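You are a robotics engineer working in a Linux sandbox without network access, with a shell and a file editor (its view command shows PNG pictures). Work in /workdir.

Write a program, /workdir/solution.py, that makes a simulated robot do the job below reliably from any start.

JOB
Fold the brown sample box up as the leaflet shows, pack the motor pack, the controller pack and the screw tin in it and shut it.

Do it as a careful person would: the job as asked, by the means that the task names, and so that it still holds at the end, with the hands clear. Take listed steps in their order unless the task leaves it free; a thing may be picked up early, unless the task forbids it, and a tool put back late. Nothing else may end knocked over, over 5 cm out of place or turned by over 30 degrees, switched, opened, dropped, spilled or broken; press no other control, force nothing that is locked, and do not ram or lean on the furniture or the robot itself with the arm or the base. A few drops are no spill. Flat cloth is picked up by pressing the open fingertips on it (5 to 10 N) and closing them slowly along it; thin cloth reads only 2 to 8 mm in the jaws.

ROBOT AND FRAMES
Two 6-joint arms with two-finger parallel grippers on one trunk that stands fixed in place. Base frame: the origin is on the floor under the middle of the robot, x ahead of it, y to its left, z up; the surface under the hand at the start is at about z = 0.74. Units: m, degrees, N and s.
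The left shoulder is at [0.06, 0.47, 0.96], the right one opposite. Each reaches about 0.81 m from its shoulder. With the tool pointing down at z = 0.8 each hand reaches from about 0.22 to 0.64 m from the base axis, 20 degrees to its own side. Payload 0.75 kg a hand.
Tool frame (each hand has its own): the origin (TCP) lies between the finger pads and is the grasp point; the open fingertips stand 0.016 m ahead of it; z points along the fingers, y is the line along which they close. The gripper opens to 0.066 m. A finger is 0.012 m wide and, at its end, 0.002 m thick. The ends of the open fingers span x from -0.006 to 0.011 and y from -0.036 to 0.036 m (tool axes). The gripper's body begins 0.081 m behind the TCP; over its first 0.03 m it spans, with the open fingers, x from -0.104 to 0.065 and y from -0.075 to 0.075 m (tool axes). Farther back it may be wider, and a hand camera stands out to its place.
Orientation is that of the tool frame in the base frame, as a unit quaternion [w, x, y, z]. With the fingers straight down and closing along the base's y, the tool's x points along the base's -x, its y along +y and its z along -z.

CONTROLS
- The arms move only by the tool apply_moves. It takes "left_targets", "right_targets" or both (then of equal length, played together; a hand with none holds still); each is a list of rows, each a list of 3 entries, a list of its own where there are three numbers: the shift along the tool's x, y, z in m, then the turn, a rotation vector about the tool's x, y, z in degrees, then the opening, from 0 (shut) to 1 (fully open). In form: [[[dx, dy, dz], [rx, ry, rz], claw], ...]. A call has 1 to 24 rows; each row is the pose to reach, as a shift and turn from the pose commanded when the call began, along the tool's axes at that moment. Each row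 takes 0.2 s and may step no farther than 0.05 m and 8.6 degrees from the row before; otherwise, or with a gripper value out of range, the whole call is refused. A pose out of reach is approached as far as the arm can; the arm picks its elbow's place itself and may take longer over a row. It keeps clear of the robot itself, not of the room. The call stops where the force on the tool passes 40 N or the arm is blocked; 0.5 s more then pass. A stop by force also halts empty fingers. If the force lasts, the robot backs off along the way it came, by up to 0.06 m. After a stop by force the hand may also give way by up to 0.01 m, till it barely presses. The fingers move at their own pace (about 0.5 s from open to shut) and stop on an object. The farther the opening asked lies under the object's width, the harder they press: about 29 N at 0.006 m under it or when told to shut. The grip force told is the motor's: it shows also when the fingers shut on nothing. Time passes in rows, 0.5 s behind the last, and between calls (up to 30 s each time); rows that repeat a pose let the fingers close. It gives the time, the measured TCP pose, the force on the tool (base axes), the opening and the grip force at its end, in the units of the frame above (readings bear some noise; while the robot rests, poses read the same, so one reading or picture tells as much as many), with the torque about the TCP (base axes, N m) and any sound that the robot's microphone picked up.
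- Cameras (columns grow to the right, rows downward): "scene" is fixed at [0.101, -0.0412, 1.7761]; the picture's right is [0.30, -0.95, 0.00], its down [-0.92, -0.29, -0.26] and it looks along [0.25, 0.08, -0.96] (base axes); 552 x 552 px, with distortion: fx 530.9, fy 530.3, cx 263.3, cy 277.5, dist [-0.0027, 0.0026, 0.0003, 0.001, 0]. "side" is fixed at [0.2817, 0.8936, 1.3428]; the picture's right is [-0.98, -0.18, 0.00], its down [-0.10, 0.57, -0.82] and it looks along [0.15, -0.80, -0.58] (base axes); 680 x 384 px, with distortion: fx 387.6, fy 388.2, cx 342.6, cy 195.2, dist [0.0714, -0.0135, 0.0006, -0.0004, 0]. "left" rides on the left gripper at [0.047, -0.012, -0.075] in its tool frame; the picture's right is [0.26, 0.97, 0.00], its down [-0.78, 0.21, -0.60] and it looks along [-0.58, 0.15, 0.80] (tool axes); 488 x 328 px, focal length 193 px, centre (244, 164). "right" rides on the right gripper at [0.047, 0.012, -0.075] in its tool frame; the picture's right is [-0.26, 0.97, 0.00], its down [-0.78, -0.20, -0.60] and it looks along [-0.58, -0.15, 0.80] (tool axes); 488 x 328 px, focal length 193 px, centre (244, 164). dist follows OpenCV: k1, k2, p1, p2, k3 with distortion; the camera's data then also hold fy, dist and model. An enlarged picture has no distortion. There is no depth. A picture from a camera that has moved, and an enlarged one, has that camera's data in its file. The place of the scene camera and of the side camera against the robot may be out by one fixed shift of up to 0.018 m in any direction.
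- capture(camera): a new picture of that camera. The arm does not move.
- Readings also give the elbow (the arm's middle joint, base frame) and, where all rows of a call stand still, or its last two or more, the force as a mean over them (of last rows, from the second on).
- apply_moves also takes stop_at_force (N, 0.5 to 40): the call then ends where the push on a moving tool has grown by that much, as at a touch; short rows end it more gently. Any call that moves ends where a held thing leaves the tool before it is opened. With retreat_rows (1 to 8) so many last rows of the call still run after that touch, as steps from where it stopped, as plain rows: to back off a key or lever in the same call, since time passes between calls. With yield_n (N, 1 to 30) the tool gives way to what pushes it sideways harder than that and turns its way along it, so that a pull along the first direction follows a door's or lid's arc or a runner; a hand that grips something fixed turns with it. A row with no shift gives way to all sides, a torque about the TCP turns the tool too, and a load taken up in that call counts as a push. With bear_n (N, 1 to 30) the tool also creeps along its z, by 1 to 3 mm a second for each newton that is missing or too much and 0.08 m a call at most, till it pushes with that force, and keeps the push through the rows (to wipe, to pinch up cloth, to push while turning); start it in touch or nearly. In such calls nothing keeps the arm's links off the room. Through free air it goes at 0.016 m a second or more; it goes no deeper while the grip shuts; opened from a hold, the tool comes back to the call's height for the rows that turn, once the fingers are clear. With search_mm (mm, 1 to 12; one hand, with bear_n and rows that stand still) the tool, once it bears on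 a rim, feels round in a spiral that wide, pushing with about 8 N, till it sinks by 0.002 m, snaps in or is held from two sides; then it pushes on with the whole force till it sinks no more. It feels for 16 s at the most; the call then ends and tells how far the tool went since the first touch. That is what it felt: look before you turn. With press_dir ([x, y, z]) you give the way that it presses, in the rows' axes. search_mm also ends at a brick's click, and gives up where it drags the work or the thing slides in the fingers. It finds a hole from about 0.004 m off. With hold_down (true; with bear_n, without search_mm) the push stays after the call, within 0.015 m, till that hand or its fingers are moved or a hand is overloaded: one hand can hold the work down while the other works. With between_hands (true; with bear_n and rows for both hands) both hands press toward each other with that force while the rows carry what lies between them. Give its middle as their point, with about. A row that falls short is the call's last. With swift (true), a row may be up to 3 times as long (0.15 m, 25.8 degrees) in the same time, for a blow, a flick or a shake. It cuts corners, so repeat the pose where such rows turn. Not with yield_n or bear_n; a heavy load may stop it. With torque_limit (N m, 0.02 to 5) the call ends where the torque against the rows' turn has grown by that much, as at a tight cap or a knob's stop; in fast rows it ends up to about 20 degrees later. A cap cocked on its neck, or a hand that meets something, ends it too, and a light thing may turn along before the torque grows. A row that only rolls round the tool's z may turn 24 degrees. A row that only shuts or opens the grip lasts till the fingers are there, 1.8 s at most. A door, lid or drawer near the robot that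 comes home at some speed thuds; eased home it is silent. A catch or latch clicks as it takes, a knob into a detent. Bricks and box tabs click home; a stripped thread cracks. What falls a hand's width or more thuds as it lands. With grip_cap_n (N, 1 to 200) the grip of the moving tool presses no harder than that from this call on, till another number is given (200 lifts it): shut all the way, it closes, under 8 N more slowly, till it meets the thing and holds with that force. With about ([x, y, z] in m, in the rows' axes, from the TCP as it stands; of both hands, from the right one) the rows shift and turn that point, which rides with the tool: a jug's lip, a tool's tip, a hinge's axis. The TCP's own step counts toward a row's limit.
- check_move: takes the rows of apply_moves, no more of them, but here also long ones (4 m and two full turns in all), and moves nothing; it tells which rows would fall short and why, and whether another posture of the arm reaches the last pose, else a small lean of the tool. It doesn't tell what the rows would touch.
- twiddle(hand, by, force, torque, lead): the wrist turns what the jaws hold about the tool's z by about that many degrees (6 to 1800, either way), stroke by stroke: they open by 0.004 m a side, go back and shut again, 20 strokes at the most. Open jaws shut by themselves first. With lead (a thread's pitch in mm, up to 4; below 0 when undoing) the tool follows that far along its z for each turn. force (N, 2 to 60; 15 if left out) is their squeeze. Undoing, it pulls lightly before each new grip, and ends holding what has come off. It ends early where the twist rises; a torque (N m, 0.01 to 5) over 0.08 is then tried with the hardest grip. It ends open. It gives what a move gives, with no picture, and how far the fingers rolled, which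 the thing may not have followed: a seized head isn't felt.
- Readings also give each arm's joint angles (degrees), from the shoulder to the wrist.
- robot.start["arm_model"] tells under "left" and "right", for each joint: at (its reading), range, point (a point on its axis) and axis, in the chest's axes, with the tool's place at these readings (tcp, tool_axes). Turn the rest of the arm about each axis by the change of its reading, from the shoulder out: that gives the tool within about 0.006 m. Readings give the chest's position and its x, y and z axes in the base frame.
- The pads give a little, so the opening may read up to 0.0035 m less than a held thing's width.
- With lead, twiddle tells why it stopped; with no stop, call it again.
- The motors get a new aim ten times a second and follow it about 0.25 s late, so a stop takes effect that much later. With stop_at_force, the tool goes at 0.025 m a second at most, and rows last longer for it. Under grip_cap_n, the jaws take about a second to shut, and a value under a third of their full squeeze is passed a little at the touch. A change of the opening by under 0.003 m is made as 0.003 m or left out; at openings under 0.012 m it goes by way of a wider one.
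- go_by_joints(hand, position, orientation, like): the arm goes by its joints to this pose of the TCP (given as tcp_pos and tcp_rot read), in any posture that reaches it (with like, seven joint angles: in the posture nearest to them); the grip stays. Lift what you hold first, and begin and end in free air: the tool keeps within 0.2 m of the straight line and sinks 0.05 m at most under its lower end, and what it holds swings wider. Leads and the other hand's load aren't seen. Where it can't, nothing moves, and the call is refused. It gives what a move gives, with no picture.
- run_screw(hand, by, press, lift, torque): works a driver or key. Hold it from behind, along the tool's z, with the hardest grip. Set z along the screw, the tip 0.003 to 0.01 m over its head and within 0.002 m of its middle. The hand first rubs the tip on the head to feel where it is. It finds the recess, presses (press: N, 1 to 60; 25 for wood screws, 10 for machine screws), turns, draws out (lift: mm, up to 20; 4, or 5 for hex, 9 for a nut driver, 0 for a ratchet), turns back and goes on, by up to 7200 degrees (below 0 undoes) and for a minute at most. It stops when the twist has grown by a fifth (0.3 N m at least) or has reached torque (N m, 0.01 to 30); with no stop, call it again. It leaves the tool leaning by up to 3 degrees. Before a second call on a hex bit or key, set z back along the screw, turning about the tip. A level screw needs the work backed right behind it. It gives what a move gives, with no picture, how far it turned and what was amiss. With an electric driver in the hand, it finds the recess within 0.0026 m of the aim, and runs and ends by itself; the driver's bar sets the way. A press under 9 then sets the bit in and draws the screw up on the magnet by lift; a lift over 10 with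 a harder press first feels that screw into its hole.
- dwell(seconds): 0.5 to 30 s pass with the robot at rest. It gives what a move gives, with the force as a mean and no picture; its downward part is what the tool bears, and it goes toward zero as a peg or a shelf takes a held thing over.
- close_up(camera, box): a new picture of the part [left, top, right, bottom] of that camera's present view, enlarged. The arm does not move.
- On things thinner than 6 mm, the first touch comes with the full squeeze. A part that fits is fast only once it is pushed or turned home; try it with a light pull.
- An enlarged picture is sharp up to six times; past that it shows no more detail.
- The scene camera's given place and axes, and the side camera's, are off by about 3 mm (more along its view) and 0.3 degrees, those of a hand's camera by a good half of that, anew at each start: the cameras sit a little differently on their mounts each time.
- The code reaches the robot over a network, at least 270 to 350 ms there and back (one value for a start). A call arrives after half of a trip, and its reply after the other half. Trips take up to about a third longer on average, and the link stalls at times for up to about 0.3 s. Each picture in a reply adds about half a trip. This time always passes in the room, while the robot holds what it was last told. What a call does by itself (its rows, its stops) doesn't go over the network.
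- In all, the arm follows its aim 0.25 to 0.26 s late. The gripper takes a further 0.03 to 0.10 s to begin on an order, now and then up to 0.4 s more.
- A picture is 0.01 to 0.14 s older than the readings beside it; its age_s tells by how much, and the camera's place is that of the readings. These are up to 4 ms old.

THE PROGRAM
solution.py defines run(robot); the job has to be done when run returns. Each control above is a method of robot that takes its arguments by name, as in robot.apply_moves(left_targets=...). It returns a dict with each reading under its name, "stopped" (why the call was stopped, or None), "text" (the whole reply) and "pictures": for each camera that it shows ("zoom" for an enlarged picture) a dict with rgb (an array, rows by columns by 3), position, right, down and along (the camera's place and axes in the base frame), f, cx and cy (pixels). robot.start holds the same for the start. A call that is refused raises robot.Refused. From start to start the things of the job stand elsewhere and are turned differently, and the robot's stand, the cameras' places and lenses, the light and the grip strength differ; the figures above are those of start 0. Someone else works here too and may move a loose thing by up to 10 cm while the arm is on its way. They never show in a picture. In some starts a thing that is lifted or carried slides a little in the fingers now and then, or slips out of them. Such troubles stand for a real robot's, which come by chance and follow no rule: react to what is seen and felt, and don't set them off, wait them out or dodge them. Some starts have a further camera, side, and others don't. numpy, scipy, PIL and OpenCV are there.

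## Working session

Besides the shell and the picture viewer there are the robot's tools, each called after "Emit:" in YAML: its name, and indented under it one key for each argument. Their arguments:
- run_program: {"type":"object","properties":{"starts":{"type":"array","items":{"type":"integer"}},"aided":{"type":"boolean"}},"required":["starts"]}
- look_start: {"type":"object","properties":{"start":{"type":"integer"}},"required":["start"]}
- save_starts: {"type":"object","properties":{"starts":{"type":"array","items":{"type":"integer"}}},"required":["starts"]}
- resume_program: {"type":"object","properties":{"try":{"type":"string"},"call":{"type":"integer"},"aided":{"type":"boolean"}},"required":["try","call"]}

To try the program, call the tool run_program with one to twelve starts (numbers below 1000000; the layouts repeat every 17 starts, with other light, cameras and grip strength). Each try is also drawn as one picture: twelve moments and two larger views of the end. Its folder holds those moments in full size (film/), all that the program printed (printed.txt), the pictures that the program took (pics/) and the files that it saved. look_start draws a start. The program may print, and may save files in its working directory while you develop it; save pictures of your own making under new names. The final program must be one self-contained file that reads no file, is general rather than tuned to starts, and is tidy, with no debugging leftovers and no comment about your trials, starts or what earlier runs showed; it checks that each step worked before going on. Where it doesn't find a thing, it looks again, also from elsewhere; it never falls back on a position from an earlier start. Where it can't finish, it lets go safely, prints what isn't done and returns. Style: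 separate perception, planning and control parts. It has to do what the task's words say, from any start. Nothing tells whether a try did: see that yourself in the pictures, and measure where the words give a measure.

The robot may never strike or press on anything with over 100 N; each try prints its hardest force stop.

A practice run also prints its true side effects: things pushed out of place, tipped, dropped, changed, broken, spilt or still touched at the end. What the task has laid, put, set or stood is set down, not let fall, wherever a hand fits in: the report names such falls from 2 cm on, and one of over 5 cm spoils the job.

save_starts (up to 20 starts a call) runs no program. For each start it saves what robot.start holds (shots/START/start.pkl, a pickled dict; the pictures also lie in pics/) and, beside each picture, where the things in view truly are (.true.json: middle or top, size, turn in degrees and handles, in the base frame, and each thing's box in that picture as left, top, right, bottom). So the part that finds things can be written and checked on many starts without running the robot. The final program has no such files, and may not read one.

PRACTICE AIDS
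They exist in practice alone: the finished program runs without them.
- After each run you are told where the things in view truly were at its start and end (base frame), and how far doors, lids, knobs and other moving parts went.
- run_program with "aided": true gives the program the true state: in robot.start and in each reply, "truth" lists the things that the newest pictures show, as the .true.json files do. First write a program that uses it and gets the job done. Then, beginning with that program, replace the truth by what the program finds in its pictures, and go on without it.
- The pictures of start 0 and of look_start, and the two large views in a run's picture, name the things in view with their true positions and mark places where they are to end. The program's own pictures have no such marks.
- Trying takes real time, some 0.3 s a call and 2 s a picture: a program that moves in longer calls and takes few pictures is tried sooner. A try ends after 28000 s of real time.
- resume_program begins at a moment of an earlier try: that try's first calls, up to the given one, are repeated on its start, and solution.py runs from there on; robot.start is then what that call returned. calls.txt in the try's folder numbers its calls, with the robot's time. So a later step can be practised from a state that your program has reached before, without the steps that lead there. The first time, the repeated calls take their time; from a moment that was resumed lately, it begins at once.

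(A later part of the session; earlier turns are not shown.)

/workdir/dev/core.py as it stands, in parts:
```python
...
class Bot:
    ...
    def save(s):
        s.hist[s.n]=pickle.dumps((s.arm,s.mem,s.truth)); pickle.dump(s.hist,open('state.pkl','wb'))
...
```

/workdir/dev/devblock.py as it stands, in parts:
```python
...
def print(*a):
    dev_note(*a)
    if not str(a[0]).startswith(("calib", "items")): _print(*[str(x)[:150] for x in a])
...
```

Emit:
run_program:
  starts: [100,101,102,103,104,105,106,107,108,109,110,111]

```text
start 100: the program ran to its end; ended at 989 s after 447 calls; force stops 0; side effects: none; picture: runs/070_start100/film.png
truly, at the start (base frame, m): brown sample box middle [0.349, 0.119, 0.741], turned -23.0 degrees; motor pack middle [0.581, -0.173, 0.751], turned -161.0 degrees; brown sample box inside top [0.35, 0.121, 0.743], turned -23.0 degrees; controller pack middle [0.461, -0.292, 0.75], turned 41.0 degrees; screw tin middle [0.278, -0.151, 0.75], turned 115.0 degrees; brown sample box front wall middle [0.309, 0.026, 0.741], turned to -0.0 degrees (shut 90.0, open 0.0); brown sample box wall top middle [0.298, 0.0, 0.741], turned to -0.0 degrees (shut 90.0, open 0.0); brown sample box left side middle [0.243, 0.165, 0.741], turned to 0.0 degrees (shut 90.0, open 0.0); brown sample box back wall middle [0.389, 0.212, 0.741], turned to -0.0 degrees (shut 90.0, open 0.0); brown sample box right side middle [0.456, 0.073, 0.741], turned to 0.0 degrees (shut 90.0, open 0.0); brown sample box inner wall middle [0.288, -0.025, 0.741], turned to -0.0 degrees (shut 90.0, open 0.0); brown sample box left front ear middle [0.202, 0.071, 0.741], turned to -0.0 degrees (shut 90.0, open 0.0); brown sample box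 right front ear middle [0.416, -0.021, 0.741], turned to -0.0 degrees (shut 90.0, open 0.0); brown sample box left back ear middle [0.283, 0.257, 0.741], turned to 0.0 degrees (shut 90.0, open 0.0); brown sample box right back ear middle [0.496, 0.166, 0.741], turned to 0.0 degrees (shut 90.0, open 0.0); brown sample box lid middle [0.427, 0.3, 0.741], turned to 0.0 degrees (shut 90.0, open 0.0)
truly, at the end (base frame, m): brown sample box middle [0.365, -0.061, 0.741], turned 0.0 degrees; motor pack middle [0.326, -0.038, 0.754], turned -89.0 degrees; brown sample box inside top [0.365, -0.059, 0.743], turned 0.0 degrees; controller pack middle [0.405, -0.046, 0.753], turned 92.0 degrees; screw tin middle [0.337, -0.093, 0.753], turned 117.0 degrees
truly, parts that move: brown sample box front wall turns from 90 (shut) to 0 (open) degrees: -0 at the start, -0.1 to 90.5 on the way, 89.4 at the end; brown sample box wall top turns from 90 (shut) to 0 (open) degrees: -0 at the start, -0 to 97.7 on the way, 90.4 at the end; brown sample box left side turns from 90 (shut) to 0 (open) degrees: 0 at the start, 0 to 143 on the way, 89.4 at the end; brown sample box back wall turns from 90 (shut) to 0 (open) degrees: -0 at the start, -0.2 to 90.7 on the way, 87.4 at the end; brown sample box right side turns from 90 (shut) to 0 (open) degrees: 0 at the start, 0 to 137.3 on the way, 91.4 at the end; brown sample box inner wall turns from 90 (shut) to 0 (open) degrees: -0 at the start, -0 to 109.3 on the way, 88.8 at the end; brown sample box left front ear turns from 90 (shut) to 0 (open) degrees: -0 at the start, -17.8 to 145.8 on the way, 89.6 at the end; brown sample box right front ear turns from 90 (shut) to 0 (open) degrees: -0 at the start, -5.2 to 143.2 on the way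, 89.6 at the end
The box is folded, packed and shut.

start 101: the program ran to its end; ended at 1039 s after 469 calls; force stops 0; side effects: none; picture: runs/070_start101/film.png
truly, at the start (base frame, m): brown sample box middle [0.294, 0.227, 0.741], turned 1.0 degrees; motor pack middle [0.399, -0.054, 0.751], turned -66.0 degrees; brown sample box inside top [0.294, 0.229, 0.743], turned 1.0 degrees; controller pack middle [0.314, -0.182, 0.75], turned 31.0 degrees; screw tin middle [0.489, -0.088, 0.75], turned 66.0 degrees; brown sample box back wall middle [0.292, 0.328, 0.741], turned to -0.0 degrees (shut 90.0, open 0.0); brown sample box right side middle [0.41, 0.229, 0.741], turned to 0.0 degrees (shut 90.0, open 0.0); brown sample box right back ear middle [0.408, 0.33, 0.741], turned to 0.0 degrees (shut 90.0, open 0.0); brown sample box front wall middle [0.296, 0.126, 0.741], turned to -0.0 degrees (shut 90.0, open 0.0); brown sample box left side middle [0.178, 0.225, 0.741], turned to 0.0 degrees (shut 90.0, open 0.0); brown sample box right front ear middle [0.412, 0.126, 0.741], turned to -0.0 degrees (shut 90.0, open 0.0); brown sample box wall top middle [0.296, 0.098, 0.741], turned to -0.0 degrees (shut 90.0, open 0.0); brown sample box left back ear middle [0.176, 0.326, 0.741], turned to 0.0 degrees (shut 90.0, open 0.0); brown sample box lid middle [0.291, 0.424, 0.741], turned to 0.0 degrees (shut 90.0, open 0.0); brown sample box inner wall middle [0.296, 0.071, 0.741], turned to -0.0 degrees (shut 90.0, open 0.0); brown sample box right lid wing middle [0.397, 0.429, 0.741], turned to 0.0 degrees (shut 90.0, open 0.0)
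truly, at the end (base frame, m): brown sample box middle [0.37, -0.029, 0.741], turned 6.0 degrees; motor pack middle [0.326, -0.008, 0.754], turned 7.0 degrees; brown sample box inside top [0.369, -0.027, 0.743], turned 6.0 degrees; controller pack middle [0.412, -0.009, 0.753], turned 97.0 degrees; screw tin middle [0.345, -0.064, 0.753], turned 72.0 degrees
truly, parts that move: brown sample box back wall turns from 90 (shut) to 0 (open) degrees: -0 at the start, -1.3 to 90.6 on the way, 87.5 at the end; brown sample box right side turns from 90 (shut) to 0 (open) degrees: 0 at the start, 0 to 138 on the way, 90 at the end; brown sample box right back ear turns from 90 (shut) to 0 (open) degrees: 0 at the start, -7.1 to 172 on the way, 91.2 at the end; brown sample box front wall turns from 90 (shut) to 0 (open) degrees: -0 at the start, -0 to 90.5 on the way, 89.4 at the end; brown sample box left side turns from 90 (shut) to 0 (open) degrees: 0 at the start, 0 to 137.9 on the way, 89.5 at the end; brown sample box right front ear turns from 90 (shut) to 0 (open) degrees: -0 at the start, -7.1 to 142.8 on the way, 89.6 at the end; brown sample box wall top turns from 90 (shut) to 0 (open) degrees: -0 at the start, -0 to 97 on the way, 90.4 at the end; brown sample box left back ear turns from 90 (shut) to 0 (open) degrees: 0 at the start, -6.8 to 172 on the way, 91.1 at the end
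The box is folded, packed and shut.

start 102: the program ran to its end; ended at 1021 s after 468 calls; force stops 0; side effects: none; picture: runs/070_start102/film.png
truly, at the start (base frame, m): brown sample box middle [0.382, 0.159, 0.741], turned 25.0 degrees; motor pack middle [0.466, -0.169, 0.751], turned -46.0 degrees; brown sample box inside top [0.381, 0.16, 0.743], turned 25.0 degrees; controller pack middle [0.306, -0.26, 0.75], turned -6.0 degrees; screw tin middle [0.634, -0.077, 0.75], turned 50.0 degrees; brown sample box left front ear middle [0.32, 0.017, 0.741], turned to -0.0 degrees (shut 90.0, open 0.0); brown sample box left side middle [0.276, 0.11, 0.741], turned to 0.0 degrees (shut 90.0, open 0.0); brown sample box front wall middle [0.424, 0.067, 0.741], turned to -0.0 degrees (shut 90.0, open 0.0); brown sample box wall top middle [0.436, 0.041, 0.741], turned to -0.0 degrees (shut 90.0, open 0.0); brown sample box inner wall middle [0.448, 0.016, 0.741], turned to -0.0 degrees (shut 90.0, open 0.0); brown sample box left back ear middle [0.234, 0.201, 0.741], turned to 0.0 degrees (shut 90.0, open 0.0); brown sample box back wall middle [0.339, 0.25, 0.741], turned to -0.0 degrees (shut 90.0, open 0.0); brown sample box right front ear middle [0.53, 0.114, 0.741], turned to -0.0 degrees (shut 90.0, open 0.0); brown sample box right side middle [0.487, 0.207, 0.741], turned to 0.0 degrees (shut 90.0, open 0.0); brown sample box right back ear middle [0.445, 0.299, 0.741], turned to 0.0 degrees (shut 90.0, open 0.0); brown sample box left lid wing middle [0.202, 0.296, 0.741], turned to 0.0 degrees (shut 90.0, open 0.0)
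truly, at the end (base frame, m): brown sample box middle [0.394, -0.068, 0.741], turned -3.0 degrees; motor pack middle [0.358, -0.042, 0.754], turned -2.0 degrees; brown sample box inside top [0.394, -0.066, 0.743], turned -3.0 degrees; controller pack middle [0.438, -0.06, 0.753], turned -93.0 degrees; screw tin middle [0.362, -0.099, 0.753], turned 47.0 degrees
truly, parts that move: brown sample box left front ear turns from 90 (shut) to 0 (open) degrees: -0 at the start, -7.6 to 146.5 on the way, 89.6 at the end; brown sample box left side turns from 90 (shut) to 0 (open) degrees: 0 at the start, 0 to 138.3 on the way, 90.1 at the end; brown sample box front wall turns from 90 (shut) to 0 (open) degrees: -0 at the start, -0 to 90.7 on the way, 89.4 at the end; brown sample box wall top turns from 90 (shut) to 0 (open) degrees: -0 at the start, -0 to 97.3 on the way, 91.3 at the end; brown sample box inner wall turns from 90 (shut) to 0 (open) degrees: -0 at the start, -0 to 109.6 on the way, 87.9 at the end; brown sample box left back ear turns from 90 (shut) to 0 (open) degrees: 0 at the start, -7.6 to 172 on the way, 90.8 at the end; brown sample box back wall turns from 90 (shut) to 0 (open) degrees: -0 at the start, -1 to 90.6 on the way, 87.5 at the end; brown sample box right front ear turns from 90 (shut) to 0 (open) degrees: -0 at the start, -9.3 to 148 on the way, 89.6 at the end
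The box is folded, packed and shut.

start 103: the program ran to its end; ended at 1043 s after 474 calls; force stops 0; side effects: none; picture: runs/070_start103/film.png
truly, at the start (base frame, m): brown sample box middle [0.325, 0.171, 0.741], turned 3.0 degrees; motor pack middle [0.288, -0.169, 0.751], turned 172.0 degrees; brown sample box inside top [0.325, 0.173, 0.743], turned 3.0 degrees; controller pack middle [0.613, -0.116, 0.75], turned 64.0 degrees; screw tin middle [0.54, 0.054, 0.75], turned -127.0 degrees; brown sample box right side middle [0.441, 0.177, 0.741], turned to 0.0 degrees (shut 90.0, open 0.0); brown sample box back wall middle [0.32, 0.272, 0.741], turned to -0.0 degrees (shut 90.0, open 0.0); brown sample box inner wall middle [0.334, 0.015, 0.741], turned to -0.0 degrees (shut 90.0, open 0.0); brown sample box right back ear middle [0.436, 0.278, 0.741], turned to 0.0 degrees (shut 90.0, open 0.0); brown sample box wall top middle [0.332, 0.042, 0.741], turned to -0.0 degrees (shut 90.0, open 0.0); brown sample box front wall middle [0.331, 0.07, 0.741], turned to -0.0 degrees (shut 90.0, open 0.0); brown sample box right front ear middle [0.447, 0.075, 0.741], turned to -0.0 degrees (shut 90.0, open 0.0); brown sample box left side middle [0.209, 0.165, 0.741], turned to 0.0 degrees (shut 90.0, open 0.0); brown sample box left back ear middle [0.204, 0.265, 0.741], turned to 0.0 degrees (shut 90.0, open 0.0); brown sample box lid middle [0.314, 0.368, 0.741], turned to 0.0 degrees (shut 90.0, open 0.0); brown sample box right lid wing middle [0.42, 0.377, 0.741], turned to 0.0 degrees (shut 90.0, open 0.0)
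truly, at the end (base frame, m): brown sample box middle [0.386, -0.06, 0.741], turned 0.0 degrees; motor pack middle [0.35, -0.036, 0.754], turned 180.0 degrees; brown sample box inside top [0.386, -0.058, 0.743], turned 0.0 degrees; controller pack middle [0.425, -0.05, 0.753], turned 90.0 degrees; screw tin middle [0.352, -0.092, 0.753], turned -81.0 degrees
truly, parts that move: brown sample box right side turns from 90 (shut) to 0 (open) degrees: 0 at the start, 0 to 137.9 on the way, 91.5 at the end; brown sample box back wall turns from 90 (shut) to 0 (open) degrees: -0 at the start, -0.9 to 90.6 on the way, 87.7 at the end; brown sample box inner wall turns from 90 (shut) to 0 (open) degrees: -0 at the start, -0 to 109.7 on the way, 87.6 at the end; brown sample box right back ear turns from 90 (shut) to 0 (open) degrees: 0 at the start, -6.6 to 172 on the way, 91.2 at the end; brown sample box wall top turns from 90 (shut) to 0 (open) degrees: -0 at the start, -0 to 96.7 on the way, 91.6 at the end; brown sample box front wall turns from 90 (shut) to 0 (open) degrees: -0 at the start, -0 to 90.5 on the way, 89.4 at the end; brown sample box right front ear turns from 90 (shut) to 0 (open) degrees: -0 at the start, -6.7 to 145.7 on the way, 89.6 at the end; brown sample box left side turns from 90 (shut) to 0 (open) degrees: 0 at the start, 0 to 137.4 on the way, 89.7 at the end
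The box is folded, packed and shut.

start 104: the program ran to its end; ended at 1039 s after 464 calls; force stops 0; side effects: none; picture: runs/070_start104/film.png
truly, at the start (base frame, m): brown sample box middle [0.424, 0.049, 0.741], turned -10.0 degrees; motor pack middle [0.551, -0.141, 0.751], turned -167.0 degrees; brown sample box inside top [0.424, 0.05, 0.743], turned -10.0 degrees; controller pack middle [0.385, -0.208, 0.75], turned -7.0 degrees; screw tin middle [0.229, -0.073, 0.75], turned -1.0 degrees; brown sample box inner wall middle [0.398, -0.106, 0.741], turned to 0.0 degrees (shut 90.0, open 0.0); brown sample box wall top middle [0.402, -0.079, 0.741], turned to -0.0 degrees (shut 90.0, open 0.0); brown sample box front wall middle [0.407, -0.051, 0.741], turned to -0.0 degrees (shut 90.0, open 0.0); brown sample box right front ear middle [0.521, -0.072, 0.741], turned to -0.0 degrees (shut 90.0, open 0.0); brown sample box left front ear middle [0.293, -0.033, 0.741], turned to -0.0 degrees (shut 90.0, open 0.0); brown sample box left side middle [0.31, 0.068, 0.741], turned to 0.0 degrees (shut 90.0, open 0.0); brown sample box left back ear middle [0.327, 0.168, 0.741], turned to 0.0 degrees (shut 90.0, open 0.0); brown sample box right side middle [0.539, 0.029, 0.741], turned to 0.0 degrees (shut 90.0, open 0.0); brown sample box back wall middle [0.441, 0.149, 0.741], turned to -0.0 degrees (shut 90.0, open 0.0); brown sample box left lid wing middle [0.354, 0.264, 0.741], turned to 0.0 degrees (shut 90.0, open 0.0); brown sample box lid middle [0.457, 0.243, 0.741], turned to 0.0 degrees (shut 90.0, open 0.0)
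truly, at the end (base frame, m): brown sample box middle [0.38, -0.061, 0.741], turned 0.0 degrees; motor pack middle [0.343, -0.04, 0.754], turned 180.0 degrees; brown sample box inside top [0.38, -0.06, 0.743], turned 0.0 degrees; controller pack middle [0.417, -0.049, 0.753], turned -90.0 degrees; screw tin middle [0.348, -0.098, 0.753], turned -62.0 degrees
truly, parts that move: brown sample box inner wall turns from 90 (shut) to 0 (open) degrees: 0 at the start, 0 to 108.6 on the way, 89.1 at the end; brown sample box wall top turns from 90 (shut) to 0 (open) degrees: -0 at the start, -0 to 97.5 on the way, 90 at the end; brown sample box front wall turns from 90 (shut) to 0 (open) degrees: -0 at the start, -0 to 90.5 on the way, 89.4 at the end; brown sample box right front ear turns from 90 (shut) to 0 (open) degrees: -0 at the start, -4.2 to 143.2 on the way, 89.6 at the end; brown sample box left front ear turns from 90 (shut) to 0 (open) degrees: -0 at the start, -15.1 to 141.8 on the way, 89.6 at the end; brown sample box left side turns from 90 (shut) to 0 (open) degrees: 0 at the start, 0 to 141.8 on the way, 90.4 at the end; brown sample box left back ear turns from 90 (shut) to 0 (open) degrees: 0 at the start, -15.1 to 172 on the way, 89.5 at the end; brown sample box right side turns from 90 (shut) to 0 (open) degrees: 0 at the start, 0 to 136.7 on the way, 91.4 at the end
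The box is folded, packed and shut.

start 105: the program ran to its end; ended at 1015 s after 465 calls; force stops 0; side effects: none; picture: runs/070_start105/film.png
truly, at the start (base frame, m): brown sample box middle [0.449, 0.189, 0.741], turned 6.0 degrees; motor pack middle [0.276, -0.166, 0.751], turned -103.0 degrees; brown sample box inside top [0.449, 0.191, 0.743], turned 6.0 degrees; controller pack middle [0.523, -0.097, 0.75], turned 30.0 degrees; screw tin middle [0.368, -0.153, 0.75], turned -34.0 degrees; brown sample box left side middle [0.333, 0.177, 0.741], turned to 0.0 degrees (shut 90.0, open 0.0); brown sample box back wall middle [0.438, 0.29, 0.741], turned to -0.0 degrees (shut 90.0, open 0.0); brown sample box left back ear middle [0.323, 0.277, 0.741], turned to 0.0 degrees (shut 90.0, open 0.0); brown sample box front wall middle [0.459, 0.089, 0.741], turned to -0.0 degrees (shut 90.0, open 0.0); brown sample box left front ear middle [0.344, 0.075, 0.741], turned to -0.0 degrees (shut 90.0, open 0.0); brown sample box wall top middle [0.462, 0.061, 0.741], turned to -0.0 degrees (shut 90.0, open 0.0); brown sample box right side middle [0.564, 0.202, 0.741], turned to 0.0 degrees (shut 90.0, open 0.0); brown sample box inner wall middle [0.465, 0.034, 0.741], turned to -0.0 degrees (shut 90.0, open 0.0); brown sample box lid middle [0.428, 0.386, 0.741], turned to 0.0 degrees (shut 90.0, open 0.0); brown sample box left lid wing middle [0.323, 0.378, 0.741], turned to 0.0 degrees (shut 90.0, open 0.0); brown sample box right back ear middle [0.554, 0.302, 0.741], turned to 0.0 degrees (shut 90.0, open 0.0)
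truly, at the end (base frame, m): brown sample box middle [0.367, -0.049, 0.741], turned 3.0 degrees; motor pack middle [0.327, -0.022, 0.754], turned -87.0 degrees; brown sample box inside top [0.366, -0.047, 0.743], turned 3.0 degrees; controller pack middle [0.409, -0.035, 0.753], turned 94.0 degrees; screw tin middle [0.338, -0.079, 0.753], turned -31.0 degrees
truly, parts that move: brown sample box left side turns from 90 (shut) to 0 (open) degrees: 0 at the start, 0 to 140.7 on the way, 89.6 at the end; brown sample box back wall turns from 90 (shut) to 0 (open) degrees: -0 at the start, -0.8 to 90.6 on the way, 87.6 at the end; brown sample box left back ear turns from 90 (shut) to 0 (open) degrees: 0 at the start, -12.4 to 172 on the way, 90.7 at the end; brown sample box front wall turns from 90 (shut) to 0 (open) degrees: -0 at the start, -0.1 to 90.5 on the way, 89.4 at the end; brown sample box left front ear turns from 90 (shut) to 0 (open) degrees: -0 at the start, -12.4 to 146.3 on the way, 89.6 at the end; brown sample box wall top turns from 90 (shut) to 0 (open) degrees: -0 at the start, -0 to 97.5 on the way, 92.7 at the end; brown sample box right side turns from 90 (shut) to 0 (open) degrees: 0 at the start, 0 to 142.7 on the way, 91.2 at the end; brown sample box inner wall turns from 90 (shut) to 0 (open) degrees: -0 at the start, -0 to 109.3 on the way, 86.5 at the end
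The box is folded, packed and shut.

start 106: the program ran to its end; ended at 1011 s after 459 calls; force stops 0; side effects: none; picture: runs/070_start106/film.png
truly, at the start (base frame, m): brown sample box middle [0.37, 0.271, 0.741], turned 29.0 degrees; motor pack middle [0.489, -0.022, 0.751], turned -13.0 degrees; brown sample box inside top [0.369, 0.273, 0.743], turned 29.0 degrees; controller pack middle [0.274, -0.028, 0.75], turned -138.0 degrees; screw tin middle [0.519, 0.089, 0.75], turned -34.0 degrees; brown sample box right back ear middle [0.423, 0.415, 0.741], turned to 0.0 degrees (shut 90.0, open 0.0); brown sample box right side middle [0.472, 0.327, 0.741], turned to 0.0 degrees (shut 90.0, open 0.0); brown sample box right lid wing middle [0.366, 0.498, 0.741], turned to 0.0 degrees (shut 90.0, open 0.0); brown sample box back wall middle [0.321, 0.36, 0.741], turned to -0.0 degrees (shut 90.0, open 0.0); brown sample box left front ear middle [0.318, 0.125, 0.741], turned to -0.0 degrees (shut 90.0, open 0.0); brown sample box lid middle [0.275, 0.444, 0.741], turned to -0.0 degrees (shut 90.0, open 0.0); brown sample box right front ear middle [0.521, 0.237, 0.741], turned to -0.0 degrees (shut 90.0, open 0.0); brown sample box inner wall middle [0.445, 0.134, 0.741], turned to -0.0 degrees (shut 90.0, open 0.0); brown sample box lid flap middle [0.231, 0.524, 0.741], turned to 0.0 degrees (shut 90.0, open 0.0); brown sample box front wall middle [0.419, 0.182, 0.741], turned to -0.0 degrees (shut 90.0, open 0.0); brown sample box left side middle [0.268, 0.215, 0.741], turned to 0.0 degrees (shut 90.0, open 0.0)
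truly, at the end (base frame, m): brown sample box middle [0.391, -0.068, 0.741], turned -2.0 degrees; motor pack middle [0.354, -0.044, 0.754], turned -2.0 degrees; brown sample box inside top [0.391, -0.067, 0.743], turned -2.0 degrees; controller pack middle [0.43, -0.055, 0.753], turned -90.0 degrees; screw tin middle [0.354, -0.099, 0.753], turned -79.0 degrees
truly, parts that move: brown sample box right back ear turns from 90 (shut) to 0 (open) degrees: 0 at the start, -9.2 to 172 on the way, 91.9 at the end; brown sample box right side turns from 90 (shut) to 0 (open) degrees: 0 at the start, 0 to 141.2 on the way, 91.4 at the end; brown sample box right lid wing turns from 90 (shut) to 0 (open) degrees: 0 at the start, 0 to 172 on the way, 94.7 at the end; brown sample box back wall turns from 90 (shut) to 0 (open) degrees: -0 at the start, -1 to 90.7 on the way, 87.7 at the end; brown sample box left front ear turns from 90 (shut) to 0 (open) degrees: -0 at the start, -2.7 to 145.2 on the way, 89.6 at the end; brown sample box lid turns from 90 (shut) to 0 (open) degrees: -0 at the start, -0 to 94.6 on the way, 94.2 at the end; brown sample box right front ear turns from 90 (shut) to 0 (open) degrees: -0 at the start, -9 to 145.1 on the way, 89.6 at the end; brown sample box inner wall turns from 90 (shut) to 0 (open) degrees: -0 at the start, -0 to 109.1 on the way, 86.9 at the end
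The box is folded, packed and shut.

start 107: the program ran to its end; ended at 999 s after 466 calls; force stops 0; side effects: none; picture: runs/070_start107/film.png
truly, at the start (base frame, m): brown sample box middle [0.353, 0.166, 0.741], turned -17.0 degrees; motor pack middle [0.37, -0.113, 0.751], turned 161.0 degrees; brown sample box inside top [0.354, 0.168, 0.743], turned -17.0 degrees; controller pack middle [0.258, -0.218, 0.75], turned -52.0 degrees; screw tin middle [0.476, -0.113, 0.75], turned -93.0 degrees; brown sample box inner wall middle [0.308, 0.016, 0.741], turned to -0.0 degrees (shut 90.0, open 0.0); brown sample box front wall middle [0.324, 0.069, 0.741], turned to -0.0 degrees (shut 90.0, open 0.0); brown sample box wall top middle [0.316, 0.043, 0.741], turned to -0.0 degrees (shut 90.0, open 0.0); brown sample box left side middle [0.242, 0.2, 0.741], turned to 0.0 degrees (shut 90.0, open 0.0); brown sample box left front ear middle [0.213, 0.101, 0.741], turned to -0.0 degrees (shut 90.0, open 0.0); brown sample box right front ear middle [0.435, 0.035, 0.741], turned to -0.0 degrees (shut 90.0, open 0.0); brown sample box right side middle [0.465, 0.133, 0.741], turned to 0.0 degrees (shut 90.0, open 0.0); brown sample box back wall middle [0.382, 0.263, 0.741], turned to -0.0 degrees (shut 90.0, open 0.0); brown sample box left back ear middle [0.271, 0.296, 0.741], turned to 0.0 degrees (shut 90.0, open 0.0); brown sample box right back ear middle [0.493, 0.23, 0.741], turned to 0.0 degrees (shut 90.0, open 0.0); leaflet middle [0.623, 0.213, 0.873], turned -98.0 degrees
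truly, at the end (base frame, m): brown sample box middle [0.357, -0.022, 0.741], turned 7.0 degrees; motor pack middle [0.312, 0.004, 0.754], turned -173.0 degrees; brown sample box inside top [0.356, -0.02, 0.743], turned 7.0 degrees; controller pack middle [0.398, -0.002, 0.753], turned -83.0 degrees; screw tin middle [0.332, -0.054, 0.753], turned -87.0 degrees
truly, parts that move: brown sample box inner wall turns from 90 (shut) to 0 (open) degrees: -0 at the start, -0 to 110.1 on the way, 89 at the end; brown sample box front wall turns from 90 (shut) to 0 (open) degrees: -0 at the start, -0.1 to 90.5 on the way, 89.4 at the end; brown sample box wall top turns from 90 (shut) to 0 (open) degrees: -0 at the start, -0 to 96.9 on the way, 90.2 at the end; brown sample box left side turns from 90 (shut) to 0 (open) degrees: 0 at the start, 0 to 138.8 on the way, 89.6 at the end; brown sample box left front ear turns from 90 (shut) to 0 (open) degrees: -0 at the start, -8.5 to 147.8 on the way, 89.6 at the end; brown sample box right front ear turns from 90 (shut) to 0 (open) degrees: -0 at the start, -7 to 147.9 on the way, 89.6 at the end; brown sample box right side turns from 90 (shut) to 0 (open) degrees: 0 at the start, 0 to 138.1 on the way, 90.5 at the end; brown sample box back wall turns from 90 (shut) to 0 (open) degrees: -0 at the start, -0.4 to 90.6 on the way, 87.5 at the end
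The box is folded, packed and shut.

start 108: the program ran to its end; ended at 1012 s after 460 calls; force stops 0; side effects: none; picture: runs/070_start108/film.png
truly, at the start (base frame, m): brown sample box middle [0.338, 0.165, 0.741], turned -9.0 degrees; motor pack middle [0.486, -0.167, 0.751], turned -137.0 degrees; brown sample box inside top [0.338, 0.167, 0.743], turned -9.0 degrees; controller pack middle [0.268, -0.088, 0.75], turned -41.0 degrees; screw tin middle [0.357, -0.111, 0.75], turned -11.0 degrees; brown sample box front wall middle [0.323, 0.065, 0.741], turned to -0.0 degrees (shut 90.0, open 0.0); brown sample box wall top middle [0.318, 0.038, 0.741], turned to -0.0 degrees (shut 90.0, open 0.0); brown sample box left side middle [0.223, 0.183, 0.741], turned to 0.0 degrees (shut 90.0, open 0.0); brown sample box right side middle [0.453, 0.147, 0.741], turned to 0.0 degrees (shut 90.0, open 0.0); brown sample box inner wall middle [0.314, 0.01, 0.741], turned to 0.0 degrees (shut 90.0, open 0.0); brown sample box back wall middle [0.354, 0.265, 0.741], turned to -0.0 degrees (shut 90.0, open 0.0); brown sample box left front ear middle [0.208, 0.082, 0.741], turned to -0.0 degrees (shut 90.0, open 0.0); brown sample box right front ear middle [0.437, 0.046, 0.741], turned to -0.0 degrees (shut 90.0, open 0.0); brown sample box left back ear middle [0.239, 0.282, 0.741], turned to 0.0 degrees (shut 90.0, open 0.0); brown sample box right back ear middle [0.468, 0.247, 0.741], turned to 0.0 degrees (shut 90.0, open 0.0); brown sample box lid middle [0.368, 0.36, 0.741], turned to 0.0 degrees (shut 90.0, open 0.0)
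truly, at the end (base frame, m): brown sample box middle [0.383, -0.067, 0.741], turned 1.0 degrees; motor pack middle [0.345, -0.046, 0.754], turned -179.0 degrees; brown sample box inside top [0.383, -0.065, 0.743], turned 1.0 degrees; controller pack middle [0.419, -0.052, 0.753], turned -88.0 degrees; screw tin middle [0.353, -0.102, 0.753], turned -9.0 degrees; brown sample box wall top middle [0.384, -0.14, 0.79], turned to 92.4 degrees (shut 90.0, open 0.0); brown sample box left front ear middle [0.322, -0.141, 0.766], turned to 89.6 degrees (shut 90.0, open 0.0)
truly, parts that move: brown sample box front wall turns from 90 (shut) to 0 (open) degrees: -0 at the start, -0 to 90.6 on the way, 89.4 at the end; brown sample box wall top turns from 90 (shut) to 0 (open) degrees: -0 at the start, -0 to 97.7 on the way, 92.4 at the end; brown sample box left side turns from 90 (shut) to 0 (open) degrees: 0 at the start, 0 to 138.1 on the way, 89.7 at the end; brown sample box right side turns from 90 (shut) to 0 (open) degrees: 0 at the start, 0 to 136.2 on the way, 91.4 at the end; brown sample box inner wall turns from 90 (shut) to 0 (open) degrees: 0 at the start, 0 to 109.7 on the way, 86.7 at the end; brown sample box back wall turns from 90 (shut) to 0 (open) degrees: -0 at the start, -1.2 to 90.6 on the way, 87.5 at the end; brown sample box left front ear turns from 90 (shut) to 0 (open) degrees: -0 at the start, -7.1 to 147.7 on the way, 89.6 at the end; brown sample box right front ear turns from 90 (shut) to 0 (open) degrees: -0 at the start, -2.6 to 145.6 on the way, 89.6 at the end
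The box is folded, packed and shut.

start 109: the program ran to its end; ended at 986 s after 444 calls; force stops 0; side effects: none; picture: runs/070_start109/film.png
truly, at the start (base frame, m): brown sample box middle [0.392, 0.152, 0.741], turned -21.0 degrees; motor pack middle [0.365, -0.085, 0.751], turned -7.0 degrees; brown sample box inside top [0.393, 0.153, 0.743], turned -21.0 degrees; controller pack middle [0.313, -0.202, 0.75], turned -84.0 degrees; screw tin middle [0.468, -0.185, 0.75], turned 43.0 degrees; brown sample box back wall middle [0.428, 0.246, 0.741], turned to -0.0 degrees (shut 90.0, open 0.0); brown sample box front wall middle [0.356, 0.057, 0.741], turned to -0.0 degrees (shut 90.0, open 0.0); brown sample box left side middle [0.284, 0.193, 0.741], turned to 0.0 degrees (shut 90.0, open 0.0); brown sample box right side middle [0.501, 0.11, 0.741], turned to 0.0 degrees (shut 90.0, open 0.0); brown sample box wall top middle [0.346, 0.031, 0.741], turned to -0.0 degrees (shut 90.0, open 0.0); brown sample box left back ear middle [0.32, 0.287, 0.741], turned to 0.0 degrees (shut 90.0, open 0.0); brown sample box left front ear middle [0.247, 0.098, 0.741], turned to -0.0 degrees (shut 90.0, open 0.0); brown sample box inner wall middle [0.336, 0.006, 0.741], turned to -0.0 degrees (shut 90.0, open 0.0); brown sample box right back ear middle [0.536, 0.204, 0.741], turned to 0.0 degrees (shut 90.0, open 0.0); brown sample box right front ear middle [0.464, 0.015, 0.741], turned to -0.0 degrees (shut 90.0, open 0.0); brown sample box lid middle [0.463, 0.336, 0.741], turned to 0.0 degrees (shut 90.0, open 0.0)
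truly, at the end (base frame, m): brown sample box middle [0.383, -0.069, 0.741], turned 0.0 degrees; motor pack middle [0.344, -0.044, 0.754], turned 0.0 degrees; brown sample box inside top [0.383, -0.067, 0.743], turned 0.0 degrees; controller pack middle [0.426, -0.056, 0.753], turned -90.0 degrees; screw tin middle [0.354, -0.1, 0.753], turned 44.0 degrees; brown sample box wall top middle [0.384, -0.143, 0.79], turned to 91.7 degrees (shut 90.0, open 0.0); brown sample box left front ear middle [0.321, -0.143, 0.766], turned to 89.6 degrees (shut 90.0, open 0.0)
truly, parts that move: brown sample box back wall turns from 90 (shut) to 0 (open) degrees: -0 at the start, -0.4 to 90.6 on the way, 87.5 at the end; brown sample box front wall turns from 90 (shut) to 0 (open) degrees: -0 at the start, -0.1 to 90.5 on the way, 89.4 at the end; brown sample box left side turns from 90 (shut) to 0 (open) degrees: 0 at the start, 0 to 138.9 on the way, 89.5 at the end; brown sample box right side turns from 90 (shut) to 0 (open) degrees: 0 at the start, 0 to 139 on the way, 91.4 at the end; brown sample box wall top turns from 90 (shut) to 0 (open) degrees: -0 at the start, -0 to 97.7 on the way, 91.7 at the end; brown sample box left back ear turns from 90 (shut) to 0 (open) degrees: 0 at the start, -8.8 to 172 on the way, 90.9 at the end; brown sample box left front ear turns from 90 (shut) to 0 (open) degrees: -0 at the start, -8.8 to 144.8 on the way, 89.6 at the end; brown sample box inner wall turns from 90 (shut) to 0 (open) degrees: -0 at the start, -0 to 109.2 on the way, 87.5 at the end
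The box is folded, packed and shut.

start 110: the program ran to its end; ended at 1048 s after 478 calls; force stops 0; side effects: none; picture: runs/070_start110/film.png
truly, at the start (base frame, m): brown sample box middle [0.352, 0.165, 0.741], turned 9.0 degrees; motor pack middle [0.347, -0.057, 0.751], turned -176.0 degrees; brown sample box inside top [0.352, 0.167, 0.743], turned 9.0 degrees; controller pack middle [0.206, -0.045, 0.75], turned -88.0 degrees; screw tin middle [0.555, -0.002, 0.75], turned -38.0 degrees; brown sample box right lid wing middle [0.424, 0.38, 0.741], turned to 0.0 degrees (shut 90.0, open 0.0); brown sample box right back ear middle [0.45, 0.283, 0.741], turned to 0.0 degrees (shut 90.0, open 0.0); brown sample box back wall middle [0.336, 0.265, 0.741], turned to -0.0 degrees (shut 90.0, open 0.0); brown sample box lid middle [0.32, 0.36, 0.741], turned to 0.0 degrees (shut 90.0, open 0.0); brown sample box inner wall middle [0.378, 0.011, 0.741], turned to -0.0 degrees (shut 90.0, open 0.0); leaflet middle [0.612, 0.355, 0.873], turned -89.0 degrees; brown sample box wall top middle [0.373, 0.038, 0.741], turned to -0.0 degrees (shut 90.0, open 0.0); brown sample box front wall middle [0.369, 0.065, 0.741], turned to -0.0 degrees (shut 90.0, open 0.0); brown sample box left front ear middle [0.254, 0.045, 0.741], turned to -0.0 degrees (shut 90.0, open 0.0); brown sample box lid flap middle [0.305, 0.45, 0.741], turned to 0.0 degrees (shut 90.0, open 0.0); brown sample box right side middle [0.467, 0.184, 0.741], turned to 0.0 degrees (shut 90.0, open 0.0)
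truly, at the end (base frame, m): brown sample box middle [0.386, -0.052, 0.741], turned 11.0 degrees; motor pack middle [0.342, -0.035, 0.754], turned -169.0 degrees; brown sample box inside top [0.385, -0.05, 0.743], turned 11.0 degrees; controller pack middle [0.422, -0.029, 0.753], turned -78.0 degrees; screw tin middle [0.361, -0.089, 0.753], turned -41.0 degrees
truly, parts that move: brown sample box right lid wing turns from 90 (shut) to 0 (open) degrees: 0 at the start, 0 to 172 on the way, 96.9 at the end; brown sample box right back ear turns from 90 (shut) to 0 (open) degrees: 0 at the start, -15.5 to 172 on the way, 89.6 at the end; brown sample box back wall turns from 90 (shut) to 0 (open) degrees: -0 at the start, -1.7 to 90.6 on the way, 87.2 at the end; brown sample box lid turns from 90 (shut) to 0 (open) degrees: 0 at the start, 0 to 92.3 on the way, 89.5 at the end; brown sample box inner wall turns from 90 (shut) to 0 (open) degrees: -0 at the start, -0 to 108.1 on the way, 87.7 at the end; brown sample box wall top turns from 90 (shut) to 0 (open) degrees: -0 at the start, -0 to 97.2 on the way, 91.4 at the end; brown sample box front wall turns from 90 (shut) to 0 (open) degrees: -0 at the start, -0 to 90.5 on the way, 89.4 at the end; brown sample box left front ear turns from 90 (shut) to 0 (open) degrees: -0 at the start, -17.4 to 145.1 on the way, 89.6 at the end
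The box is folded, packed and shut.

start 111: the program ran to its end; ended at 1034 s after 463 calls; force stops 0; side effects: none; picture: runs/070_start111/film.png
truly, at the start (base frame, m): brown sample box middle [0.343, 0.16, 0.741], turned 4.0 degrees; motor pack middle [0.355, -0.247, 0.751], turned -122.0 degrees; brown sample box inside top [0.343, 0.162, 0.743], turned 4.0 degrees; controller pack middle [0.528, -0.241, 0.75], turned -77.0 degrees; screw tin middle [0.385, -0.089, 0.75], turned -9.0 degrees; brown sample box inner wall middle [0.354, 0.004, 0.741], turned to -0.0 degrees (shut 90.0, open 0.0); brown sample box wall top middle [0.352, 0.031, 0.741], turned to -0.0 degrees (shut 90.0, open 0.0); brown sample box front wall middle [0.35, 0.059, 0.741], turned to -0.0 degrees (shut 90.0, open 0.0); brown sample box left side middle [0.227, 0.151, 0.741], turned to 0.0 degrees (shut 90.0, open 0.0); brown sample box left front ear middle [0.235, 0.049, 0.741], turned to -0.0 degrees (shut 90.0, open 0.0); brown sample box right front ear middle [0.466, 0.066, 0.741], turned to -0.0 degrees (shut 90.0, open 0.0); brown sample box right side middle [0.459, 0.169, 0.741], turned to 0.0 degrees (shut 90.0, open 0.0); brown sample box back wall middle [0.335, 0.261, 0.741], turned to -0.0 degrees (shut 90.0, open 0.0); brown sample box left back ear middle [0.22, 0.252, 0.741], turned to 0.0 degrees (shut 90.0, open 0.0); brown sample box right back ear middle [0.451, 0.269, 0.741], turned to 0.0 degrees (shut 90.0, open 0.0); brown sample box lid middle [0.328, 0.357, 0.741], turned to 0.0 degrees (shut 90.0, open 0.0)
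truly, at the end (base frame, m): brown sample box middle [0.377, -0.064, 0.741], turned -2.0 degrees; motor pack middle [0.337, -0.038, 0.754], turned -92.0 degrees; brown sample box inside top [0.377, -0.062, 0.743], turned -2.0 degrees; controller pack middle [0.42, -0.053, 0.753], turned -90.0 degrees; screw tin middle [0.346, -0.096, 0.753], turned -11.0 degrees
truly, parts that move: brown sample box inner wall turns from 90 (shut) to 0 (open) degrees: -0 at the start, -0 to 109 on the way, 86.4 at the end; brown sample box wall top turns from 90 (shut) to 0 (open) degrees: -0 at the start, -0 to 97.5 on the way, 92.7 at the end; brown sample box front wall turns from 90 (shut) to 0 (open) degrees: -0 at the start, -0 to 90.5 on the way, 89.4 at the end; brown sample box left side turns from 90 (shut) to 0 (open) degrees: 0 at the start, 0 to 138.5 on the way, 89.7 at the end; brown sample box left front ear turns from 90 (shut) to 0 (open) degrees: -0 at the start, -8.1 to 145.9 on the way, 89.6 at the end; brown sample box right front ear turns from 90 (shut) to 0 (open) degrees: -0 at the start, -8.4 to 142.1 on the way, 89.6 at the end; brown sample box right side turns from 90 (shut) to 0 (open) degrees: 0 at the start, 0 to 138.8 on the way, 91.3 at the end; brown sample box back wall turns from 90 (shut) to 0 (open) degrees: -0 at the start, -1.3 to 90.6 on the way, 87.8 at the end
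The box is folded, packed and shut.
```

```bash
cd /workdir; ls runs/070_start100 runs/070_start100/film; python3 -c "
from PIL import Image
im=Image.open('runs/070_start100/film.png'); print(im.size)
import glob
for f in sorted(glob.glob('runs/070_start100/film/*')): 
    try: print(f, Image.open(f).size)
    except Exception as e: print(f)
"; cat runs/070_start10[0-9]/printed.txt runs/070_start11[01]/printed.txt | sort | uniq -c
```

```text
runs/070_start100:
calls.txt
film
film.png
pics
printed.txt
solution.py

runs/070_start100/film:
00_0s.png
01_38s.png
02_78s.png
03_112s.png
04_162s.png
05_229s.png
06_359s.png
07_503s.png
08_662s.png
09_776s.png
10_881s.png
11_989s.png
(1280, 1000)
runs/070_start100/film/00_0s.png (640, 400)
runs/070_start100/film/01_38s.png (640, 400)
runs/070_start100/film/02_78s.png (640, 400)
runs/070_start100/film/03_112s.png (640, 400)
runs/070_start100/film/04_162s.png (640, 400)
runs/070_start100/film/05_229s.png (640, 400)
runs/070_start100/film/06_359s.png (640, 400)
runs/070_start100/film/07_503s.png (640, 400)
runs/070_start100/film/08_662s.png (640, 400)
runs/070_start100/film/09_776s.png (640, 400)
runs/070_start100/film/10_881s.png (640, 400)
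runs/070_start100/film/11_989s.png (640, 400)
     12 The box is folded, packed and shut.
```

View /workdir/runs/070_start110/film.png

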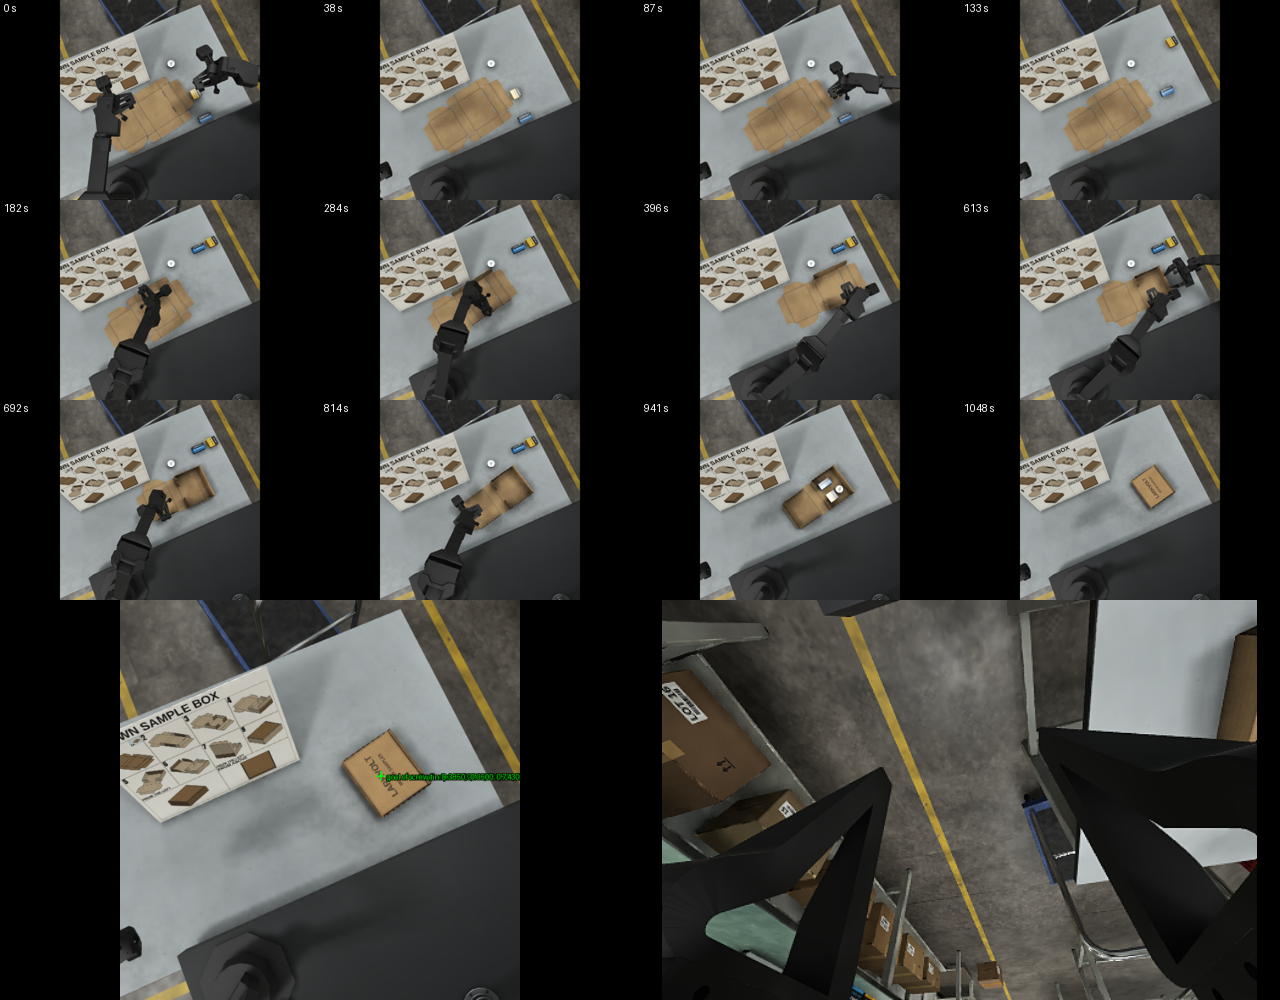

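```bash
cd /workdir; for s in 100 101 105; do ls runs/070_start$s/pics/*.png | tail -6; echo; done; tail -12 runs/070_start100/calls.txt | cut -c1-160; sed -n '/def shut_lid/,$p' solution.py | tail -75
```

```text
runs/070_start100/pics/474_zoom.png
runs/070_start100/pics/475_right.png
runs/070_start100/pics/484_zoom.png
runs/070_start100/pics/485_right.png
runs/070_start100/pics/494_zoom.png
runs/070_start100/pics/495_right.png

runs/070_start101/pics/496_zoom.png
runs/070_start101/pics/497_right.png
runs/070_start101/pics/506_zoom.png
runs/070_start101/pics/507_right.png
runs/070_start101/pics/516_zoom.png
runs/070_start101/pics/517_right.png

runs/070_start105/pics/494_zoom.png
runs/070_start105/pics/495_right.png
runs/070_start105/pics/504_zoom.png
runs/070_start105/pics/505_right.png
runs/070_start105/pics/514_zoom.png
runs/070_start105/pics/516_right.png

436 958.4 s capture
437 962.6 s apply_moves
438 964.2 s apply_moves
439 967.4 s apply_moves
440 970.1 s apply_moves
441 972.4 s apply_moves
442 975.1 s apply_moves
443 980.6 s apply_moves
444 981.0 s close_up
445 981.5 s capture
446 984.4 s apply_moves
447 988.5 s apply_moves
```

```bash
cd /workdir; cat > dev/ends.py <<'E'
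import sys,glob
from PIL import Image, ImageDraw
run=sys.argv[1]; out=sys.argv[2]
dirs=sorted(glob.glob(f'runs/{run}_start*'))
W=4; rows=(len(dirs)+W-1)//W
im=Image.new('RGB',(W*480,rows*240*2))
for k,d in enumerate(dirs):
    z=sorted(glob.glob(d+'/pics/*_zoom.png'))[-1]; r=sorted(glob.glob(d+'/pics/*_right.png'))[-1]
    a=Image.open(z).convert('RGB'); b=Image.open(r).convert('RGB')
    f=Image.open(sorted(glob.glob(d+'/film/*'))[-1]).convert('RGB')
    x,y=(k%W)*480,(k//W)*480
    a.thumbnail((240,240)); im.paste(a,(x,y))
    f=f.crop((120,0,520,400)).resize((240,240)); im.paste(f,(x+240,y))
    b.thumbnail((480,240)); im.paste(b,(x,y+240))
    ImageDraw.Draw(im).text((x+4,y+4),d.split('start')[1],fill=(255,0,0))
im.save(out)
E
python3 dev/ends.py 070 /tmp/ends070.png; tail -70 solution.py
```

```text
    def raise_lid(self, stage):
        holder = self.approach(stage.paths["hold"])
        self.pinch(holder, 18)
        self.follow(holder, "hold")
        lifter = self.approach(raise_paths(*self.lid_angles()))
        self.pinch(lifter, 14)
        self.follow(lifter, "swing", "leave", step=0.015, turn_step=5)
        self.follow(holder, "leave")
        self.angles.update({"back wall": 18, "lid": 12, "flap": 45})
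        self.park("left")

    def lid_slope(self):
        """180 when the lid is shut. From about 165 on, its flap is down behind the front wall."""
        return self.angles["back wall"] + self.angles["lid"]

    def shut(self, stage):
        if self.lid_slope() < 165:
            self.lead_lid_in(stage)
        for _ in range(3):
            self.park("left")
            self.check_lid(88, 92, 15, "the lid does not stay down", flap=88)
            if self.lid_slope() >= 177:
                return
            presser = self.approach(top_press_paths(-0.05, 0.05, 7), held=True)
            self.follow(presser, "hold", step=0.004, hold=2)
            self.follow(presser, "leave", step=0.012)
        self.check_lid(88, 92, 5, "the lid is not right down", flap=88)

    def lead_lid_in(self, stage):
        """The left hand pushes the lid over; the right backs the tray and then guides the flap in."""
        if not self.lid_is_ajar():
            self.raise_lid(stage)
        guide = self.approach(stage.paths["guide"], creases=stage.creases)
        if not self.lid_is_ajar():
            raise Trouble("the lid has not come up")
        self.follow(guide, "stop", step=0.008)
        pusher = self.approach(lid_push_paths(*self.lid_angles()), held=True)
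        self.together(pusher, guide, ("up", None), ("wall", "back"), ("wings", "firm"), ("slack", "stop"),
                      (None, "over"))
        self.check_lid(90, 61, 12, "the lid has not come over")
        self.angles["flap"] = 68
        self.together(pusher, guide, ("meet", "meet"), ("bend", "bend"))
        self.together(pusher, guide, ("enter", "enter"))
        if self.rig.lag("right")[2] > 0.014:
            raise Trouble("the flap does not go down behind the front wall")
        self.together(pusher, guide, ("home", "home"), ("leave", None), (None, "leave"))

    def together(self, left, right, *pairs):
        """Both hands follow their paths, a pair of legs at a time."""
        for names in pairs:
            legs = {path.hand: placed(self.box, path.legs[name]) for path, name in zip((left, right), names) if name}
            self.rig.move(legs, step=0.008, turn_step=4)

    def check_lid(self, back, lid, tolerance, complaint, **hoped):
        self.look("right", ["back wall", "lid"], {"back wall": back, "lid": lid, **hoped})
        if self.lid_slope() < back + lid - tolerance:
            raise Trouble(complaint)


def run(robot):
    job = Job(robot)
    try:
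        job.run()
    except Trouble as trouble:
        print(f"Stopped: {trouble}. Not done: {', '.join(stage.name for stage in job.stages[job.done:])}.")
    else:
        print("The box is folded, packed and shut.")
    if job.room is not None:
        job.clear_hands()
```

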